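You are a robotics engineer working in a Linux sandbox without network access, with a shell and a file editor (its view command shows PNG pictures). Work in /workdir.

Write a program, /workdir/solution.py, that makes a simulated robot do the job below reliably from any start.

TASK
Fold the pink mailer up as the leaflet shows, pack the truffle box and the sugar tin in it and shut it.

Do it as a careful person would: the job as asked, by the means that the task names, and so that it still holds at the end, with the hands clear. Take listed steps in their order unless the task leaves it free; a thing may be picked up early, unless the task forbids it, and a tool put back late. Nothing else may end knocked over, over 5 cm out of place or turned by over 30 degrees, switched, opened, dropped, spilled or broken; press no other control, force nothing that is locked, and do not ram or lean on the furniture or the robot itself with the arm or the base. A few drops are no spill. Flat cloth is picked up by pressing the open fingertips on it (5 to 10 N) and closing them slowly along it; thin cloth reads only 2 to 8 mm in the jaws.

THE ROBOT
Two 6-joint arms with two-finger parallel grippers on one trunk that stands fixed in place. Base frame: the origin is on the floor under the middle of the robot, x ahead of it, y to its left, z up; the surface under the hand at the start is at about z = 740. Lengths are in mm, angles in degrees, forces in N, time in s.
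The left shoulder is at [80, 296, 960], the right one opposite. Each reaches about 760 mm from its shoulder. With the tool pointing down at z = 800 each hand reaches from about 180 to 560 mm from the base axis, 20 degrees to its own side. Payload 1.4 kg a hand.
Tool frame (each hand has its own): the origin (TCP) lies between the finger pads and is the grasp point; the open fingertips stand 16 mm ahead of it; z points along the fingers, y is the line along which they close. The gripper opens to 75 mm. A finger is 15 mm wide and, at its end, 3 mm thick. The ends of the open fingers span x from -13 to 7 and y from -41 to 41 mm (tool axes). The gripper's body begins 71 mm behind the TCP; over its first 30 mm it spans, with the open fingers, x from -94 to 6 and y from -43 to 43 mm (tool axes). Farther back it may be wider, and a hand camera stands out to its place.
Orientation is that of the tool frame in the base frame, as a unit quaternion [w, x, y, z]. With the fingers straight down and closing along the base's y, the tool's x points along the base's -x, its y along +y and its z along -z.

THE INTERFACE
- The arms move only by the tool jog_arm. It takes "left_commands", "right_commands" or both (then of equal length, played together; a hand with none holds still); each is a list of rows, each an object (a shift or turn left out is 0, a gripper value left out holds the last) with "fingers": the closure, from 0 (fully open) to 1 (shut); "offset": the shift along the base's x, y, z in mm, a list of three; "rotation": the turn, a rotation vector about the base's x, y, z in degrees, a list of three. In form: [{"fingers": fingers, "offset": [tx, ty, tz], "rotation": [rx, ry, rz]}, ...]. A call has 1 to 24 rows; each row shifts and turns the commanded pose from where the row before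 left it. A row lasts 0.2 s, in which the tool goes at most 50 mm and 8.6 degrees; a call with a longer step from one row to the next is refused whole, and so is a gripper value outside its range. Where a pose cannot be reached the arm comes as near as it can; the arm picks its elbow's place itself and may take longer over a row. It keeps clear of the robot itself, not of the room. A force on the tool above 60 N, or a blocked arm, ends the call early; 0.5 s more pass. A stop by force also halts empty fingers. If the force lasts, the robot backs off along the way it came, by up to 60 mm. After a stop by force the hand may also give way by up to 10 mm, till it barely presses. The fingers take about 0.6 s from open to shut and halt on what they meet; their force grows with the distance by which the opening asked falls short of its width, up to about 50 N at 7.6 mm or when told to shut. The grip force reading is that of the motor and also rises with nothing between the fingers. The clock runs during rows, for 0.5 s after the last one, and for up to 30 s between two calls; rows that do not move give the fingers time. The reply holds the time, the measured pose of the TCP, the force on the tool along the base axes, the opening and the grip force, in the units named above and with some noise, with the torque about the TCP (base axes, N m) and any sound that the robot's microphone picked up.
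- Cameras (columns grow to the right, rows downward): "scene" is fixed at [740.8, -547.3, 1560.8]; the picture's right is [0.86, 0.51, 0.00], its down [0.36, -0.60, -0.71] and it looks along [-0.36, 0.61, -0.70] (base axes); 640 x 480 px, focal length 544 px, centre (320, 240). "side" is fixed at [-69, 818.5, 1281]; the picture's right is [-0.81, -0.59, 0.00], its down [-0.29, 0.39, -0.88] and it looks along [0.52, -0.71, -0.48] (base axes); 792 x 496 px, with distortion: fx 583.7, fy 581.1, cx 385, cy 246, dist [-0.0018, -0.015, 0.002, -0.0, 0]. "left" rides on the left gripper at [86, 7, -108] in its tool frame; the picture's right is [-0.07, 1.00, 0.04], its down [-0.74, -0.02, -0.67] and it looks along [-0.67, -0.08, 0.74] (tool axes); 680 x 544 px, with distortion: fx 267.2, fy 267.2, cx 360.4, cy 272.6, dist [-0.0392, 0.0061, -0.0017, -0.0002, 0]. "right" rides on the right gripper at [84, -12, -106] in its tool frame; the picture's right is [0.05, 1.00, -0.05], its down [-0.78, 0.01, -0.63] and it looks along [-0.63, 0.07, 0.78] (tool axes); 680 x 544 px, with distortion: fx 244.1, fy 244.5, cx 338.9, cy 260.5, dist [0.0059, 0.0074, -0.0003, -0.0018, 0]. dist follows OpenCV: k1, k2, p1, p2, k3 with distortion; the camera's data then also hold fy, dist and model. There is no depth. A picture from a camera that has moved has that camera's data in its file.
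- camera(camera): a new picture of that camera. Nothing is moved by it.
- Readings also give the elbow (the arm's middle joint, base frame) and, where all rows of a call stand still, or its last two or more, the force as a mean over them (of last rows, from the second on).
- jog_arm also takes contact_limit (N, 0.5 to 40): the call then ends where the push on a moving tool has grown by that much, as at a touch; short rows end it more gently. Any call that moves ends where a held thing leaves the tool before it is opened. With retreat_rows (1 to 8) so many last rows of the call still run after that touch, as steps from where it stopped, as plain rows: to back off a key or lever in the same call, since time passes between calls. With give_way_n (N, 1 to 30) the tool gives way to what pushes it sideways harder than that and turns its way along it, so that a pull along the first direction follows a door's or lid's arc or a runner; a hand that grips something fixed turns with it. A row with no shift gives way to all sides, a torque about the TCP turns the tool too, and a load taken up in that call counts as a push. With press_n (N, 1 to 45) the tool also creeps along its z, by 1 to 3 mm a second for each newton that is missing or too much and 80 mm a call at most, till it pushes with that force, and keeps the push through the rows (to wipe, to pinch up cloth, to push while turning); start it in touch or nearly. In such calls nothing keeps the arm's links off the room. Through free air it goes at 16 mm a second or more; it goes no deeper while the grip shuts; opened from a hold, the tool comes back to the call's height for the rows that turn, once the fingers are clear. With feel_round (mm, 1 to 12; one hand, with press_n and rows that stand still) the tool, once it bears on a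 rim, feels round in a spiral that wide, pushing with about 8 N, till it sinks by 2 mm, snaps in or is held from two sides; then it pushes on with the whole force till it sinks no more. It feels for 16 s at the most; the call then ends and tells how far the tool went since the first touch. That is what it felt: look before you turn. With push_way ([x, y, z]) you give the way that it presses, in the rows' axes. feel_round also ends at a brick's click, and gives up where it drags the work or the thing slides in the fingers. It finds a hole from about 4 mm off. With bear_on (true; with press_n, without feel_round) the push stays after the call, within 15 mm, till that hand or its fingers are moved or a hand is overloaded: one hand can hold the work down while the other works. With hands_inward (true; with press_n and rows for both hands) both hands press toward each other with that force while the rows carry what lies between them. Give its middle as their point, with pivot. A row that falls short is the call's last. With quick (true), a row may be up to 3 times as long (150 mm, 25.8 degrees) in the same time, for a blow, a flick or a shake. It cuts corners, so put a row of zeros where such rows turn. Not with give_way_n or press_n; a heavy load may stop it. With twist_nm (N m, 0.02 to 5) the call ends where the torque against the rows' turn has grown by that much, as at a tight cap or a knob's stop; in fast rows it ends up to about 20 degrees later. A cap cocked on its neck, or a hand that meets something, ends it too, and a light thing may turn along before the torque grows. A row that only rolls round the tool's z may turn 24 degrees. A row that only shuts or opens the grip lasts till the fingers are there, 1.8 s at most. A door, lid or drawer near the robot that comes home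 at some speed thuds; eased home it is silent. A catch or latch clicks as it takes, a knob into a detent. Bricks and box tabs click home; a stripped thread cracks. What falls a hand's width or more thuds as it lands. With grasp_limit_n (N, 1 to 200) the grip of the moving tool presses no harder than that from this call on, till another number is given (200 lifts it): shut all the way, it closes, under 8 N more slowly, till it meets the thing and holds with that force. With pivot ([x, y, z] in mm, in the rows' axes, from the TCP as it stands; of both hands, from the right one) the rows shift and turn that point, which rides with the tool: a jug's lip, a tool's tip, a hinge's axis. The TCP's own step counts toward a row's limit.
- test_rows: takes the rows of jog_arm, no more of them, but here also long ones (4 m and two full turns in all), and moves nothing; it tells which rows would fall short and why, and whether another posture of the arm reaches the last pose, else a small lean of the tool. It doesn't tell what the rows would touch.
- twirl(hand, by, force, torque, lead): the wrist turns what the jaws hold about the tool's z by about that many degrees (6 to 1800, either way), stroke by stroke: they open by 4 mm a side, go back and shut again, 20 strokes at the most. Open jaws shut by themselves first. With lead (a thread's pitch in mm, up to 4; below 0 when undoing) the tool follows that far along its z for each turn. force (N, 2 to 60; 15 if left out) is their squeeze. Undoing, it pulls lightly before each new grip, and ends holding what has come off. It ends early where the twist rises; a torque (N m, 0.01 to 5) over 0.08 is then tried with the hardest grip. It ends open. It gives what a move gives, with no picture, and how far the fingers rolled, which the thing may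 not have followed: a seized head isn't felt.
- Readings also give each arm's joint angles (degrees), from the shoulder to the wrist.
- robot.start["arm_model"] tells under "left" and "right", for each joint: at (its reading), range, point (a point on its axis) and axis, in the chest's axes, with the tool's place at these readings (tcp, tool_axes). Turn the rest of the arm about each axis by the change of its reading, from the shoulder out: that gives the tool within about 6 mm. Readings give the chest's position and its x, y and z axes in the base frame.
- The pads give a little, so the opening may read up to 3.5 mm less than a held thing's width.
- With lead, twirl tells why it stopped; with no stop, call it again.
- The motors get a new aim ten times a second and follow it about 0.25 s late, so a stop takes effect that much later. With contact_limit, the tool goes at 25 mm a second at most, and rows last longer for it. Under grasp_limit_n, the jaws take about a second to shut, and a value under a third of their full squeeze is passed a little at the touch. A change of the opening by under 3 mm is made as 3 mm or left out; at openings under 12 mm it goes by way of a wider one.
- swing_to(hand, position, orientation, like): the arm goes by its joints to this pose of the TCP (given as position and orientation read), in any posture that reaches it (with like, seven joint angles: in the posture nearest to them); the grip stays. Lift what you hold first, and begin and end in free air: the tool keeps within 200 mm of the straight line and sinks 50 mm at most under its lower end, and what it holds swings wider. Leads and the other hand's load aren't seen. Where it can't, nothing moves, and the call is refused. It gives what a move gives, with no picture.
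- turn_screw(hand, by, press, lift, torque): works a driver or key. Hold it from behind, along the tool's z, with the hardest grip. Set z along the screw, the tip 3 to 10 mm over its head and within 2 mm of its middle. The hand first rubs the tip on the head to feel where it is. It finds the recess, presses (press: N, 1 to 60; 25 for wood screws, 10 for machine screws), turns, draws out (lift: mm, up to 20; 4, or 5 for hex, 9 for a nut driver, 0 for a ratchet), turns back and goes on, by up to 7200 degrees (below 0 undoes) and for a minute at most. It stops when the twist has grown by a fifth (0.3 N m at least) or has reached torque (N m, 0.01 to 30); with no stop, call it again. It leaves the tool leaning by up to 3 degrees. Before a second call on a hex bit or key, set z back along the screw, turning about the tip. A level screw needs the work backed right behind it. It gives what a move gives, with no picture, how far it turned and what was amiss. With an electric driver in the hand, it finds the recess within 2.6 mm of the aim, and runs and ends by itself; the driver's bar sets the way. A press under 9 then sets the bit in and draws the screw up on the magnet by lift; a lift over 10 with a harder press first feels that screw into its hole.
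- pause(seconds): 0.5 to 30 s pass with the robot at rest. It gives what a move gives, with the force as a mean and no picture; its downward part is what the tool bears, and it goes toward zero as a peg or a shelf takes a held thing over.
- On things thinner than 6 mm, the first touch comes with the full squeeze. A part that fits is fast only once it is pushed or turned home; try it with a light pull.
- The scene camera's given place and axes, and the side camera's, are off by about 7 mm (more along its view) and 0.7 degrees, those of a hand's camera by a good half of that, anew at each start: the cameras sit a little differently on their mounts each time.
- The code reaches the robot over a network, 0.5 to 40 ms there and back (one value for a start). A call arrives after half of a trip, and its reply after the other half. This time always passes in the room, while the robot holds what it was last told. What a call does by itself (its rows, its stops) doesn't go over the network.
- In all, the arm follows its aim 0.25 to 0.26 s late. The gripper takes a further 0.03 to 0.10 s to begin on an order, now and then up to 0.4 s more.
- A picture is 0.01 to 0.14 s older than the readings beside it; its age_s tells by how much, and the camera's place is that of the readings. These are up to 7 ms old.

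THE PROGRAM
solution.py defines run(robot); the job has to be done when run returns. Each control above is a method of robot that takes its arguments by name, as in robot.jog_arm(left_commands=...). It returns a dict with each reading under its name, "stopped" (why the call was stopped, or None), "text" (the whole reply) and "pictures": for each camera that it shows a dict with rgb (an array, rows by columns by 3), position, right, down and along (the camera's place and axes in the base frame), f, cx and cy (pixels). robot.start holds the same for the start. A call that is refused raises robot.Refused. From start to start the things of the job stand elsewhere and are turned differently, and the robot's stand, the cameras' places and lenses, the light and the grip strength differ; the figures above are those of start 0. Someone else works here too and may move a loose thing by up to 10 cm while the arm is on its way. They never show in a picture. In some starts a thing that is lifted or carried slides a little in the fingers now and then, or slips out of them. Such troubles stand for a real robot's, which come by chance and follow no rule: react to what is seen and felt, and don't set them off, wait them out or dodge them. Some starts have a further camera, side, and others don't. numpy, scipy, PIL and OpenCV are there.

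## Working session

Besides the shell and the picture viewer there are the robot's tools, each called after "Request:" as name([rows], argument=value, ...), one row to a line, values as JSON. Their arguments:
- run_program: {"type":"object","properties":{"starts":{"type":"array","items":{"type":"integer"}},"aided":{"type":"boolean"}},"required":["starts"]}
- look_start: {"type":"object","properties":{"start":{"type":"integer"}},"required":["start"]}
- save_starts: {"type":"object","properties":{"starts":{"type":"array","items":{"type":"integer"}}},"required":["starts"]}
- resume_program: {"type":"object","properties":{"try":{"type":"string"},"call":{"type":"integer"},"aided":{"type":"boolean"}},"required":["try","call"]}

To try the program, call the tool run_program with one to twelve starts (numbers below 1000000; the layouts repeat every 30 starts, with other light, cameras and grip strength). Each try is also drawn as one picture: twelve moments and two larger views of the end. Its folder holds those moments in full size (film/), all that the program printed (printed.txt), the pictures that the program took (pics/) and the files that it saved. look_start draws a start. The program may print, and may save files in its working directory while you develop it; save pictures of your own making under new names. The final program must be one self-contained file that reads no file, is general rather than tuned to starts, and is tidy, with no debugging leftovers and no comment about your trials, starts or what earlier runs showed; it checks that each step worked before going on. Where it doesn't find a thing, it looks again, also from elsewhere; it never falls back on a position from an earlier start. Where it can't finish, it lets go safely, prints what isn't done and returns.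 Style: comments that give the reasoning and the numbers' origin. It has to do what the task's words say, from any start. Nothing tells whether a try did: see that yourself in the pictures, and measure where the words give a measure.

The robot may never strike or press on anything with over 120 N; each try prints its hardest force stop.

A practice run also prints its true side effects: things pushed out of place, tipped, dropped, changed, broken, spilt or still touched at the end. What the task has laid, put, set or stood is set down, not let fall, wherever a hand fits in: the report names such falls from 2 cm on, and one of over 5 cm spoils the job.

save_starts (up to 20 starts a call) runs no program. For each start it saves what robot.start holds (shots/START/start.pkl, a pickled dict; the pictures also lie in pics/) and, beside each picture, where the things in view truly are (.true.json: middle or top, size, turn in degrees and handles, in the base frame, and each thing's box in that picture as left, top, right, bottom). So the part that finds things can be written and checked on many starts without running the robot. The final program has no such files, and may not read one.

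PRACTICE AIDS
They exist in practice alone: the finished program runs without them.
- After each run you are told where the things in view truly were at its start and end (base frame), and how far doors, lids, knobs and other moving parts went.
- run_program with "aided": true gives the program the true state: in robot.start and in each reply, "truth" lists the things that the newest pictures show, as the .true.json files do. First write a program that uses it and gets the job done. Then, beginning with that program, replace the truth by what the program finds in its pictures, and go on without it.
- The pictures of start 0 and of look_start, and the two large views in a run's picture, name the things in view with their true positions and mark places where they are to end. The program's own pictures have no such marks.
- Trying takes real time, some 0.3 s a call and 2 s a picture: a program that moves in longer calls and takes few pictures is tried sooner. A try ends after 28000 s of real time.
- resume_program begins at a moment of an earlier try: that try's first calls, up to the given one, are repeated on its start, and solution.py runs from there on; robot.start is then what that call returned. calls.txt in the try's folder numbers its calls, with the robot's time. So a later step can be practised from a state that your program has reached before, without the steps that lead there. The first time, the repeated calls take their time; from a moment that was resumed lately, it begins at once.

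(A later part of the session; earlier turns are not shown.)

```bash
cd /workdir; wc -l src/*.py dev/*.py
```

```text
   156 src/a_geometry.py
   129 src/b_mailer.py
   187 src/c_vision.py
    84 src/d_calibration.py
   302 src/e_motion.py
    93 src/g_survey.py
   126 src/h_strokes.py
   302 src/i_flaps.py
  1379 dev/all.py
    13 dev/cal1.py
     8 dev/cam.py
    31 dev/cfit.py
    20 dev/dry.py
     9 dev/e.py
    26 dev/e_cal.py
    28 dev/e_scoop.py
     9 dev/ed.py
    17 dev/fake.py
    13 dev/g.py
    14 dev/geo.py
    13 dev/gv.py
   123 dev/harness.py
    19 dev/hr.py
   225 dev/i_flaps_old.py
   300 dev/i_flaps_small_radius.py
    13 dev/k0.py
   107 dev/lib0.py
    52 dev/lib1.py
     4 dev/lk.py
    13 dev/mont.py
    13 dev/rect.py
    39 dev/t.py
     9 dev/t1.py
    15 dev/tab.py
    20 dev/top.py
    17 dev/use.py
    37 dev/vis0.py
  3965 total
```

```bash
cd /workdir; cat src/a_geometry.py src/b_mailer.py
```

```text
"""Fold the pink mailer, pack the truffle box and the sugar tin, and shut it."""
import itertools
import math
import re
from functools import partial

import cv2
import numpy as np
from scipy.ndimage import map_coordinates
from scipy.optimize import least_squares
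from scipy.spatial.distance import cdist
from scipy.spatial.transform import Rotation

# ------------------------------------------------------------------------------------------------
# Geometry.  Millimetres, degrees and newtons throughout; a pose is a 4 x 4 matrix.
# ------------------------------------------------------------------------------------------------


class Trouble(Exception):
    """A step did not work out.  The text says what was seen or felt."""


def vec(*values):
    return np.array(values, float)


EX, EY, EZ = np.eye(3)
norm = np.linalg.norm


def unit(v):
    return np.asarray(v, float) / norm(v)


def sin(angle):
    return math.sin(math.radians(angle))


def cos(angle):
    return math.cos(math.radians(angle))


def wrap(angle):
    return (angle + 180) % 360 - 180


def heading(v):
    return math.degrees(math.atan2(v[1], v[0]))


def rot_x(a):
    return vec([1, 0, 0], [0, cos(a), -sin(a)], [0, sin(a), cos(a)])


def rot_y(a):
    return vec([cos(a), 0, sin(a)], [0, 1, 0], [-sin(a), 0, cos(a)])


def rot_z(a):
    return vec([cos(a), -sin(a), 0], [sin(a), cos(a), 0], [0, 0, 1])


def rot(rotvec):
    return cv2.Rodrigues(np.radians(np.asarray(rotvec, float)))[0]


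def rotvec_of(axes):
    return Rotation.from_matrix(axes).as_rotvec(degrees=True)


def pose_of(axes, origin):
    pose = np.eye(4)
    pose[:3, :3], pose[:3, 3] = axes, origin
    return pose


def inverse(pose):
    return pose_of(pose[:3, :3].T, -pose[:3, :3].T @ pose[:3, 3])


def place(pose, points):
    return np.asarray(points, float) @ pose[:3, :3].T + pose[:3, 3]


def motion(change, about):
    """The rigid motion that turns by change[3:] about a point and shifts by change[:3]."""
    turn = rot(change[3:])
    return pose_of(turn, about - turn @ about + change[:3])


def change_between(first, second):
    return np.r_[second[:3, 3] - first[:3, 3], rotvec_of(second[:3, :3] @ first[:3, :3].T)]


def steps(first, last, size):
    """Evenly spaced values from first to last, at most `size` apart."""
    return np.linspace(first, last, int(math.ceil(np.abs(np.subtract(last, first)).max() / size)) + 1)


# ------------------------------------------------------------------------------------------------
# The arm's chain.  Link lengths and ranges are those of robot.start["arm_model"], written with one
# sign convention for both arms; the ranges are 2 degrees short of the stops.
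# ------------------------------------------------------------------------------------------------

SIDES = {"left": -1, "right": 1}
JOINT_LOW = vec(-148, -88, 2, -88, -88, -118)
JOINT_HIGH = vec(148, 118, 175, 88, 88, 118)
UPPER_ARM, FOREARM, WRIST_LINK = 264.0, vec(245, 0, 60), 74.0
TCP_FROM_WRIST = vec(166.3, 0, -44)
TOOL_IN_FLANGE = vec([0, 0, 1], [0, 1, 0], [-1, 0, 0])


def arm_root(side):
    return vec(60, -300 * SIDES[side], 960)


def link_poses(side, q):
    """Poses of upper arm, forearm, wrist link, flange and tool."""
    axes = rot_z(q[0])
    upper = pose_of(axes @ rot_y(q[1]), arm_root(side) + 20 * axes[:, 0])
    fore = upper @ pose_of(rot_y(q[2] - 90), UPPER_ARM * EZ)
    wrist = fore @ pose_of(rot_y(q[3]), FOREARM)
    flange = wrist @ pose_of(rot_z(q[4]) @ rot_x(q[5]), WRIST_LINK * EX)
    return upper, fore, wrist, flange, flange @ pose_of(TOOL_IN_FLANGE, TCP_FROM_WRIST)


def tool_pose(side, q):
    return link_poses(side, q)[-1]


def solve_joints(side, pose):
    """Joint angles for a tool pose, and the room left to the nearest limit (below 0: out of reach)."""
    flange = pose[:3, :3] @ TOOL_IN_FLANGE.T
    wrist = pose[:3, 3] - flange @ TCP_FROM_WRIST - arm_root(side)
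    swing = heading(wrist)
    local = rot_z(-swing) @ flange
    pitch = math.atan2(-local[2, 0], local[0, 0])
    out = math.hypot(wrist[0], wrist[1]) - 20 - WRIST_LINK * math.cos(pitch)
    up = wrist[2] + WRIST_LINK * math.sin(pitch)
    fore, span = math.hypot(FOREARM[0], FOREARM[2]), math.hypot(out, up)
    bend = math.acos(max(-1, min(1, (span ** 2 - UPPER_ARM ** 2 - fore ** 2) / (2 * UPPER_ARM * fore))))
    shoulder = math.atan2(out, up) - math.atan2(fore * math.sin(bend), UPPER_ARM + fore * math.cos(bend))
    elbow = bend + math.atan2(FOREARM[2], FOREARM[0])
    q = np.degrees([math.radians(swing), shoulder, elbow, pitch - shoulder - elbow + math.pi / 2,
                    math.asin(max(-1, min(1, local[1, 0]))), math.atan2(-local[1, 2], local[1, 1])])
    return q, min((q - JOINT_LOW).min(), (JOINT_HIGH - q).min(), (UPPER_ARM + fore - span) / 2)


def levers(side, q, at):
    """Torque on each joint (N m) for 1 N along each base axis at a point of the tool: 6 x 3."""
    upper, fore, wrist, flange, tool = link_poses(side, q)
    axes = vec(EZ, upper[:3, 1], upper[:3, 1], upper[:3, 1], wrist[:3, 2], flange[:3, 0])
    pivots = vec(arm_root(side), upper[:3, 3], fore[:3, 3], wrist[:3, 3], flange[:3, 3], flange[:3, 3])
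    return np.cross(axes, place(tool, at) - pivots) / 1000


# ------------------------------------------------------------------------------------------------
# The mailer.  Its frame lies in the middle of the base panel, half way through the card: x to the
# right, y toward the lid.  The outline is measured from pictures of the flat blank.
# ------------------------------------------------------------------------------------------------

HALF_CARD = 1.5
WALL_Y, LID_Y, TUCK_Y, TUCK_END = 59.0, 126.2, 240.8, 301.0
EAR_X, EAR_END, WING_X, WING_END = 90.0, 146.0, 82.0, 141.0
WALL_HEIGHT, ROLLED_WALL = 68.5, 9.4
OUTER_X, TOP_X, INNER_X, INNER_END = 93.3, 160.2, 167.1, 233.0


class Panel:
    """A convex piece of the blank, in the flat blank's coordinates.  Its first side is its crease;
    `sides` marks each side as a cut edge (c), a fold (f) or of no use to the cameras (-)."""

    def __init__(self, name, parent, corners, sides, mirror=(1, 1)):
        self.name, self.parent, self.sides = name, parent, sides
        self.corners = np.c_[vec(*corners) * mirror, np.zeros(len(corners))]
        along = np.roll(self.corners, -1, 0) - self.corners
        outward = np.cross(along, EZ) / norm(along, axis=1)[:, None]
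        self.outward = outward * np.sign(outward[0] @ (self.corners[0] - self.corners.mean(0)))
        self.limits = (self.outward * self.corners).sum(1)
        self.axis, self.away = np.cross(EZ, self.outward[0]), -self.outward[0]
        self.length, self.crease_length = np.ptp(self.corners @ self.away), norm(along[0])

    def spot(self, radius, across):
        """The point of the outer face that lies `radius` from the crease, at `across` along it."""
        return self.away * (self.corners[0] @ self.away + radius) + np.abs(self.axis) * across - HALF_CARD * EZ

    def beyond(self, points):
        """How far points of the flat blank lie outside this panel's outline."""
        return (points @ self.outward.T - self.limits).max(-1)


def cut_panels():
    def strip(half_width, near, far):
        return [(-half_width, near), (half_width, near), (half_width, far), (-half_width, far)]

    def side_strip(near, far, near_half, far_half):
        return [(near, -near_half), (near, near_half), (far, far_half), (far, -far_half)]

    ear = [(EAR_X, 124), (EAR_X, 61.5), (143, 61.5), (EAR_END, 66), (EAR_END, 108), (121, 122)]
    wing = [(WING_X, 234), (WING_X, 127), (100, 133), (115, 144), (130, 160.5), (WING_END, 177.5), (WING_END, 213)]
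    tuck = [(-78, TUCK_Y), (78, TUCK_Y), (78, 281), (72, 295), (56, TUCK_END),
            (-56, TUCK_END), (-72, 295), (-78, 281)]
    panels = [Panel("base", None, strip(OUTER_X, -WALL_Y, WALL_Y), "ffff"),
              Panel("front wall", "base", strip(EAR_X, -WALL_Y, -125.5), "ffcf"),
              Panel("back wall", "base", strip(EAR_X, WALL_Y, LID_Y), "ffff"),
              Panel("lid", "back wall", strip(WING_X, LID_Y, TUCK_Y), "ffff"),
              Panel("tuck flap", "lid", tuck, "fc--c--c")]
    for side, sign in SIDES.items():
        panels += [
            Panel(f"{side} front ear", "front wall", ear, "fc-ccc", (sign, -1)),
            Panel(f"{side} back ear", "back wall", ear, "fc-ccc", (sign, 1)),
            Panel(f"{side} outer wall", "base", side_strip(OUTER_X, TOP_X, 60.4, 60.4), "fcfc", (sign, 1)),
            Panel(f"{side} wall top", f"{side} outer wall", side_strip(TOP_X, INNER_X, 58, 56), "f-f-", (sign, 1)),
            Panel(f"{side} inner wall", f"{side} wall top", side_strip(INNER_X, INNER_END, 56, 53), "fccc", (sign, 1)),
            Panel(f"{side} lid wing", "lid", wing, "fcccccc", (sign, 1))]
    return panels


PANELS = cut_panels()
PANEL = {panel.name: panel for panel in PANELS}
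INDEX = {panel.name: i for i, panel in enumerate(PANELS)}
# Each panel's own plane, and those through its sides (repeated up to eight).
PLANES = np.array([[(0, 0, 1, 0), *np.resize(np.c_[panel.outward, -panel.limits], (8, 4))] for panel in PANELS])


def hangs_on(name, crease):
    return name is not None and (name == crease or hangs_on(PANEL[name].parent, crease))


class Mailer:
    """Where the mailer is and how far each crease is folded."""

    def __init__(self, pose, angles=None):
        self.pose = pose
        self.angles = {panel.name: 0.0 for panel in PANELS[1:]} | (angles or {})
        self.frames = [pose]
        for panel in PANELS[1:]:
            fold = motion(np.r_[0, 0, 0, panel.axis * self.angles[panel.name]], panel.corners[0])
            self.frames.append(self.frames[INDEX[panel.parent]] @ fold)
        self.planes = PLANES @ np.linalg.inv(self.frames)
        self.axes, self.middle = pose[:3, :3], pose[:3, 3]

    def folded(self, angles):
        return Mailer(self.pose, self.angles | angles)

    def moved(self, pose):
        return Mailer(pose, self.angles)

    def frame(self, name):
        """Takes a point of the flat blank to where it is now on that panel."""
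        return self.frames[INDEX[name]]

    def point(self, x, y, z, on="base"):
        return place(self.frame(on), (x, y, z))

    def way(self, x, y, z, on="base"):
        return self.frame(on)[:3, :3] @ vec(x, y, z)

    def angle_to(self, name, point):
        """The angle at which a flap would reach this point."""
        panel = PANEL[name]
        offset = place(inverse(self.frame(panel.parent)), point) - panel.corners[0]
        return heading((offset @ panel.away, offset[2]))

    def lying(self):
        """The panels that lie flat on the table."""
        return [panel.name for panel, frame in zip(PANELS, self.frames) if frame[2, 2] > cos(3)]

    def first_hit(self, eye, rays):
        """For rays from one point: the panel that each meets first (-1: none) and at what multiple of it."""
        nearest, which = np.full(len(rays), np.inf), np.full(len(rays), -1)
        for i, (panel, frame) in enumerate(zip(PANELS, self.frames)):
            start, way = (eye - frame[:3, 3]) @ frame[:3, :3], rays @ frame[:3, :3]
            reach = (math.copysign(HALF_CARD, start[2]) - start[2]) / (way[:, 2] + 1e-12)
            hit = (reach > 0) & (reach < nearest) & (panel.beyond(start + way * reach[:, None]) < 0.3)
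            nearest[hit], which[hit] = reach[hit], i
        return which, nearest

    def distance(self, points, skip=()):
        """Distance from each point to the card, leaving out the named panels."""
        keep = [i for i, panel in enumerate(PANELS) if panel.name not in skip]
        offsets = self.planes[keep] @ np.c_[points, np.ones(len(points))].T
        return np.hypot(offsets[:, 1:].max(1, initial=0), offsets[:, 0]).min(0, initial=1e4) - HALF_CARD
```

```bash
cd /workdir; cat src/e_motion.py
```

```text
# ------------------------------------------------------------------------------------------------
# Moving.  The joints are springs, so a push is made by commanding each joint beyond its place by
# torque / stiffness, and it is felt from how far the joints stay behind their command.
# ------------------------------------------------------------------------------------------------

STIFFNESS = np.radians([80, 80, 80, 10, 10, 10])  # N m per degree, from pressing on the table
FRICTION_LAG = vec(0.16, 0.32, 0.26, 0.3, 0.24, 0.2)  # degrees by which a moving joint trails
OPEN = 75.0
TIP = vec(2, 0, 16)  # the middle of the fingers' ends
PAD = vec(1, 0, 8)  # where shut jaws bear on card
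PALM = vec(6, 0, -64)  # the edge of the gripper's body between the fingers


class Aim:
    """A waypoint: the tool point `at` lies at `point` and pushes with `force`; the jaws are `gap` apart."""

    def __init__(self, point, axes, gap, at=TIP, force=(0, 0, 0)):
        self.point, self.axes, self.gap = vec(*point), axes, gap
        self.at, self.force = vec(*at), vec(*force)
        self.pose = pose_of(axes, self.point - axes @ self.at)
        self.shapes = {}

    def but(self, shift=0, **changes):
        given = dict(point=self.point + shift, axes=self.axes, gap=self.gap, at=self.at, force=self.force)
        return Aim(**given | changes)

    def slack(self, shift=0):
        return self.but(shift, force=(0, 0, 0))

    def carried(self, change):
        return self.but(point=place(change, self.point), axes=change[:3, :3] @ self.axes)

    def toward(self, other, share):
        def mix(first, second):
            return first + (second - first) * share

        return Aim(mix(place(self.pose, other.at), other.point),
                   rot(rotvec_of(other.axes @ self.axes.T) * share) @ self.axes,
                   mix(self.gap, other.gap), other.at, mix(self.force, other.force))


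def tool_axes(camera_heading, lean=(0, 0)):
    """Fingers down, the camera toward a heading, then the wrist leant by so many degrees along x and y."""
    return rot((-lean[1], lean[0], 0)) @ rot_z(camera_heading) @ np.diag([1.0, -1, -1])


def balls(*stations):
    """A row of touching balls through stations (x, y, z, radius)."""
    return np.vstack([steps(vec(*a), vec(*b), max(4, 0.4 * (a[3] + b[3]))) for a, b in zip(stations, stations[1:])])


# The robot's shape as balls, from the given sizes and from pictures.  A finger is a three-cornered
# plate: its edge on the camera's side runs along z, the other at 45 degrees.
FINGER_BALLS = np.vstack([balls((5.7, 1.3, 14.7, 1.3), (-4, 11, -48, 11)),
                          balls((-1.5, 1.3, 14.7, 1.3), (-30, 6, -22, 6), (-52, 9, -43, 10), (-82, 12, -58, 15))])
HAND_BALLS = np.vstack([*(balls((-82, y, -68, 13), (-6, y, -68, 13)) for y in (-30, 0, 30)),
                        balls((-44, 0, -166, 29), (-44, 0, -100, 29)), balls((-10, 0, -120, 9), (75, 0, -120, 9)),
                        [(90, 0, -116, 24)]])
LINK_BALLS = [balls((0, 0, 130, 33), (0, 0, 264, 38)), balls((0, 0, 0, 48), (60, 0, 60, 48), (110, 0, 60, 30), (245, 0, 60, 30)),
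              vec((0, 0, 0, 36), (74, 0, 50, 32), (74, 0, 70, 32))]
FINGERS = 2 * len(FINGER_BALLS)
GRIPPER = FINGERS + len(HAND_BALLS)
RADII = np.vstack([FINGER_BALLS, FINGER_BALLS, HAND_BALLS, *LINK_BALLS])[:, 3]


def arm_balls(side, q, gap):
    """The balls' centres: first the fingers, then the rest of the hand, then the links."""
    *links, _, tool = link_poses(side, q)
    finger = FINGER_BALLS + vec(0, gap / 2, 0, 0)
    parts = [(tool, np.vstack([finger, finger * vec(1, -1, 1, 1), HAND_BALLS])), *zip(links, LINK_BALLS)]
    return np.vstack([place(pose, part[:, :3]) for pose, part in parts])


class Arm:
    """One arm: what it was told, what it reads, and where it truly is."""

    def __init__(self, side, reply):
        self.side, self.sign = side, SIDES[side]
        self.calibration = Calibration(side)
        self.correction = np.eye(4)
        self.way_out = []
        self.lag, self.trim = np.zeros(6), np.zeros(6)
        self.read(reply)
        self.told_gap = self.gap
        self.start_afresh()

    def read(self, reply):
        w, x, y, z = reply[f"{self.side}_orientation"]
        self.reading = pose_of(Rotation.from_quat([x, y, z, w]).as_matrix(), reply[f"{self.side}_position"])
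        self.joints = solve_joints(self.side, self.reading)[0]
        self.gap = reply[f"{self.side}_width"]

    def start_afresh(self):
        self.told, self.wanted, self.lag = self.reading, self.joints, np.zeros(6)
        self.aim_here()

    def aim_here(self):
        pose = self.correction @ tool_pose(self.side, self.wanted + self.calibration.joint_error(self.wanted))
        self.aim = Aim(place(pose, TIP), pose[:3, :3], self.told_gap)

    @property
    def pose(self):
        error = self.calibration.joint_error(self.joints, self.aim.force, self.aim.at)
        return self.correction @ tool_pose(self.side, self.joints + error)

    @property
    def point(self):
        return place(self.pose, self.aim.at)

    @property
    def push(self):
        """The force that the tool exerts, good to a newton or two."""
        behind = (solve_joints(self.side, self.told)[0] - self.lag - self.trim - self.joints) / FRICTION_LAG
        slopes = levers(self.side, self.joints, self.aim.at) / (STIFFNESS * FRICTION_LAG)[:, None]
        return np.linalg.lstsq(slopes, behind, rcond=None)[0]

    def joints_for(self, aim):
        """What the joints should read at an aim, what to add for its force, and the room to the limits."""
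        q = solve_joints(self.side, inverse(self.correction) @ aim.pose)
        wanted = q[0] - self.calibration.joint_error(q[0], aim.force, aim.at)
        spring = levers(self.side, wanted, aim.at) @ aim.force / STIFFNESS
        return wanted, spring, min(q[1], (wanted + spring - JOINT_LOW).min(), (JOINT_HIGH - wanted - spring).min())

    def shape_at(self, aim):
        """The arm's balls where they are and where they are commanded to be, and its room to its own limits.
        The robot keeps itself clear by the commanded posture, keeps its hands 160 mm ahead of its middle,
        and takes an arm for blocked whose joint stays some 20 degrees behind."""
        if self.side not in aim.shapes:
            wanted, spring, joint_room = self.joints_for(aim)
            q = solve_joints(self.side, inverse(self.correction) @ aim.pose)[0]
            told = arm_balls(self.side, wanted + spring, aim.gap)
            room = min(2 * joint_room, 4 * (17 - np.abs(spring).max()),
                       (told[:, 0] - RADII)[np.r_[:GRIPPER, -3:0]].min() - 160)
            aim.shapes[self.side] = (place(self.correction, arm_balls(self.side, q, aim.gap)), told,
                                     room if joint_room > 0 else joint_room - 50)
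        return aim.shapes[self.side]

    def row_to(self, aim):
        wanted, spring, _ = self.joints_for(aim)
        self.lag = np.clip(self.lag + 2 * (wanted - self.wanted), -FRICTION_LAG, FRICTION_LAG)
        change = change_between(self.told, tool_pose(self.side, wanted + spring + self.lag + self.trim))
        change /= max(1, norm(change[:3]) / 49, norm(change[3:]) / 8.5)
        self.told = pose_of(rot(change[3:]) @ self.told[:3, :3], self.told[:3, 3] + change[:3])
        self.aim, self.wanted = aim, wanted
        if abs(aim.gap - self.told_gap) > 3.1 or aim.gap == 0:  # The jaws make no steps under 3 mm.
            self.told_gap = aim.gap
        return {"offset": change[:3].tolist(), "rotation": change[3:].tolist(),
                "fingers": float(np.clip(1 - self.told_gap / OPEN, 0, 1))}


class Rig:
    """Both arms and the cameras, with what is known of the things that they must keep clear of."""

    def __init__(self, robot):
        self.robot = robot
        self.left, self.right = self.arms = [Arm(side, robot.start) for side in SIDES]
        self.fixed_cameras = [name for name in ("scene", "side") if name in robot.start["pictures"]]
        self.mailer = None
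        self.clicks = 0

    @property
    def table(self):
        return self.mailer.middle[2] - HALF_CARD

    def other(self, arm):
        return self.left if arm is self.right else self.right

    def take(self, reply):
        for arm in self.arms:
            arm.read(reply)
        self.clicks += reply["text"].count("click")

    def follow(self, paths, speed=30, rest=0, **options):
        """Runs arms through their lists of aims side by side, at `speed` millimetres a row."""
        rows = [{arm: arm.aim for arm in paths}]
        for i in range(max(len(path) for path in paths.values())):
            legs = {arm: (rows[-1][arm], path[min(i, len(path) - 1)]) for arm, path in paths.items()}
            # A newton of push is some 4 mm of command.
            count = math.ceil(max(max(norm(end.point - place(start.pose, end.at)) / speed, 0.5,
                                      norm(end.force - start.force) * 4 / max(speed, 10),
                                      norm(rotvec_of(end.axes @ start.axes.T)) / min(7.5, speed))
                                  for start, end in legs.values()) - 1e-6)
            rows += [{arm: start.toward(end, (k + 1) / count) for arm, (start, end) in legs.items()} for k in range(count)]
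        rows = rows[1:] + rows[-1:] * rest
        for first in range(0, len(rows), 24):
            reply = self.robot.jog_arm(**options, **{
                f"{arm.side}_commands": [arm.row_to(row[arm]) for row in rows[first:first + 24]] for arm in paths})
            self.take(reply)
            stopped = reply["stopped"] or ("out of reach" if "short" in reply["text"] else "")
            if stopped:
                debug(stopped, reply["left_contact_force"], reply["right_contact_force"])
                holding = {arm: [arm.aim] for arm in self.arms if arm.aim.force.any()}
                for arm in self.arms:
                    arm.start_afresh()
                if "left the tool" not in stopped:
                    raise Trouble(f"a move ended early: {stopped}")
                # Card that gives way between the jaws also counts as a thing lost.
                done = first + int(re.search(r"row (\d+)", stopped)[1]) - 1
                return self.follow(holding | {arm: [row[arm] for row in rows[done:]] for arm in paths}, speed, **options)

    def move(self, arm, *aims, **options):
        self.follow({arm: aims}, **options)

    def room(self, arm, aim, beside=None, mailer=None, touching=()):
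        """An arm's least spare room (about millimetres) at an aim, with the other arm at the aim `beside`.
        The fingers may touch the table, card that lies on it and the panels named."""
        mailer = mailer or self.mailer
        centres, told, own_room = arm.shape_at(aim)
        if own_room < -50:
            return own_room
        spare = [own_room, (centres[:, 2] - RADII)[FINGERS:].min() - self.table - 8,
                 (mailer.distance(centres[FINGERS:]) - RADII[FINGERS:]).min() - 3,
                 (mailer.distance(centres[:FINGERS], [*mailer.lying(), *touching]) - RADII[:FINGERS]).min() * 2]
        if beside:
            others = self.other(arm).shape_at(beside)
            true, told = (cdist(*pair) - RADII - RADII[:, None] for pair in zip((centres, told), others))
            spare += [true.min() - 3, told[GRIPPER:].min() - 22, told[:, GRIPPER:].min() - 22]
        return min(spare)

    def travel(self, arm, goal):
        """Takes one arm through free air, joint by joint, by way of a detour if the straight way is blocked."""
        other, start = self.other(arm), arm.aim.slack()
        arm.correction = arm.calibration.root

        def between(first, last):
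            ends = [solve_joints(arm.side, inverse(arm.correction) @ aim.pose)[0] for aim in (first, last)]
            poses = [arm.correction @ tool_pose(arm.side, q) for q in steps(*ends, 2.5)[1:-1]]
            return [Aim(place(pose, TIP), pose[:3, :3], last.gap) for pose in poses] + [last]

        def spare(aim):
            return min(self.room(arm, aim, other.aim), place(aim.pose, TIP)[2] - self.table)

        def room_along(path, at_first, at_last, worst=-np.inf):
            # Near its ends a path can have no more room than they have.
            least = np.inf
            for k in sorted(range(len(path) - 1), key=lambda k: abs(k - len(path) / 2)):
                least = min(least, spare(path[k]) - min(30, at_first - 2 + 2 * k, at_last + 2 * (len(path) - k - 3)))
                if least < worst:
                    break
            return least

        def exits(aim):
            ways = [-aim.axes[:, 2], *itertools.product((-1, 0, 1), (-1, 0, 1), (0.4, 1.5))]
            ends = [end for end in (aim.but(90 * unit(way)) for way in ways) if arm.joints_for(end)[2] > 0]
            ends.sort(key=lambda end: -room_along([*between(aim, end), end], spare(aim), np.inf))
            return [[], *([end] for end in ends[:4]), *([end, end.but(80 * EZ)] for end in ends[:1])]

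        def routes():
            yield start, goal
            ways = itertools.product(exits(start), ([], [self.parked(arm)]), exits(goal))
            yield from sorted(([start, *out, *middle, *back[::-1], goal] for out, middle, back in ways), key=len)

        at_start, at_goal, best = spare(start), spare(goal), (-np.inf, None)
        for route in routes():
            if all(arm.joints_for(aim)[2] > 0 for aim in route[1:]):
                path = [aim for leg in zip(route, route[1:]) for aim in between(*leg)]
                best = max(best, (room_along(path, at_start, at_goal, best[0]), path), key=lambda entry: entry[0])
                if best[0] >= 0:
                    break
        if best[0] < 0: explain_travel(self, arm, best, at_start, at_goal)
        if best[1] is None or min(map(spare, best[1])) < min(0, at_start, at_goal) - 4:
            raise Trouble(f"no free way for the {arm.side} arm")
        # Every second point is a row, and the last rows slow down.
        *path, before, goal = start, *best[1]
        self.move(arm, *path[1::2], *(before.toward(goal, share) for share in (0, 0.7, 1)), speed=48)
        # What is left of the miss in free air is the error in the robot's own weight compensation.
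        arm.trim = arm.trim + 0.3 * (arm.wanted - arm.joints)

    def bring(self, goals):
        """Takes the arms to their goals in turn.  The second first makes way if it has to."""
        (first, goal), *_ = goals.items()
        if self.room(first, goal, self.other(first).aim) < min(15, self.room(first, goal)):
            self.park(self.other(first))
        for arm, goal in goals.items():
            self.travel(arm, goal)

    def parked(self, arm):
        return Aim((330, -340 * arm.sign, self.table + 200), tool_axes(180), arm.aim.gap)

    def park(self, *arms):
        for arm in arms:
            if norm(place(arm.aim.pose, TIP) - self.parked(arm).point) > 20:
                self.travel(arm, self.parked(arm))

    def fixed_views(self):
        return [View(self.robot.camera(camera=name)["pictures"][name]) for name in self.fixed_cameras]

    def view(self, arm):
        """A hand's picture, with the calibrated pose of its camera and the other arm masked."""
        view = View(self.robot.camera(camera=arm.side)["pictures"][arm.side])
        arm.correction = arm.calibration.root
        view.side, view.joints, view.gap = arm.side, arm.joints, arm.gap
        view.mount = inverse(arm.reading) @ view.pose
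        view.pose = arm.pose @ arm.calibration.mount(view.mount)
        view.anchor, view.doubt = arm.pose[:3, 3], vec(1.5, 1.5, 1.5, 0.35, 0.35, 0.35)
        centres = self.other(arm).shape_at(self.other(arm).aim)[0]
        sizes = 1.25 * RADII * view.focal[0] / np.maximum((centres - view.eye) @ view.pose[:3, 2], 40)
        for pixel, size in zip(view.pixels(centres[GRIPPER:]), sizes[GRIPPER:]):
            cv2.circle(view.hidden, tuple(int(c) for c in pixel), int(size), 1, -1)
        return view
```

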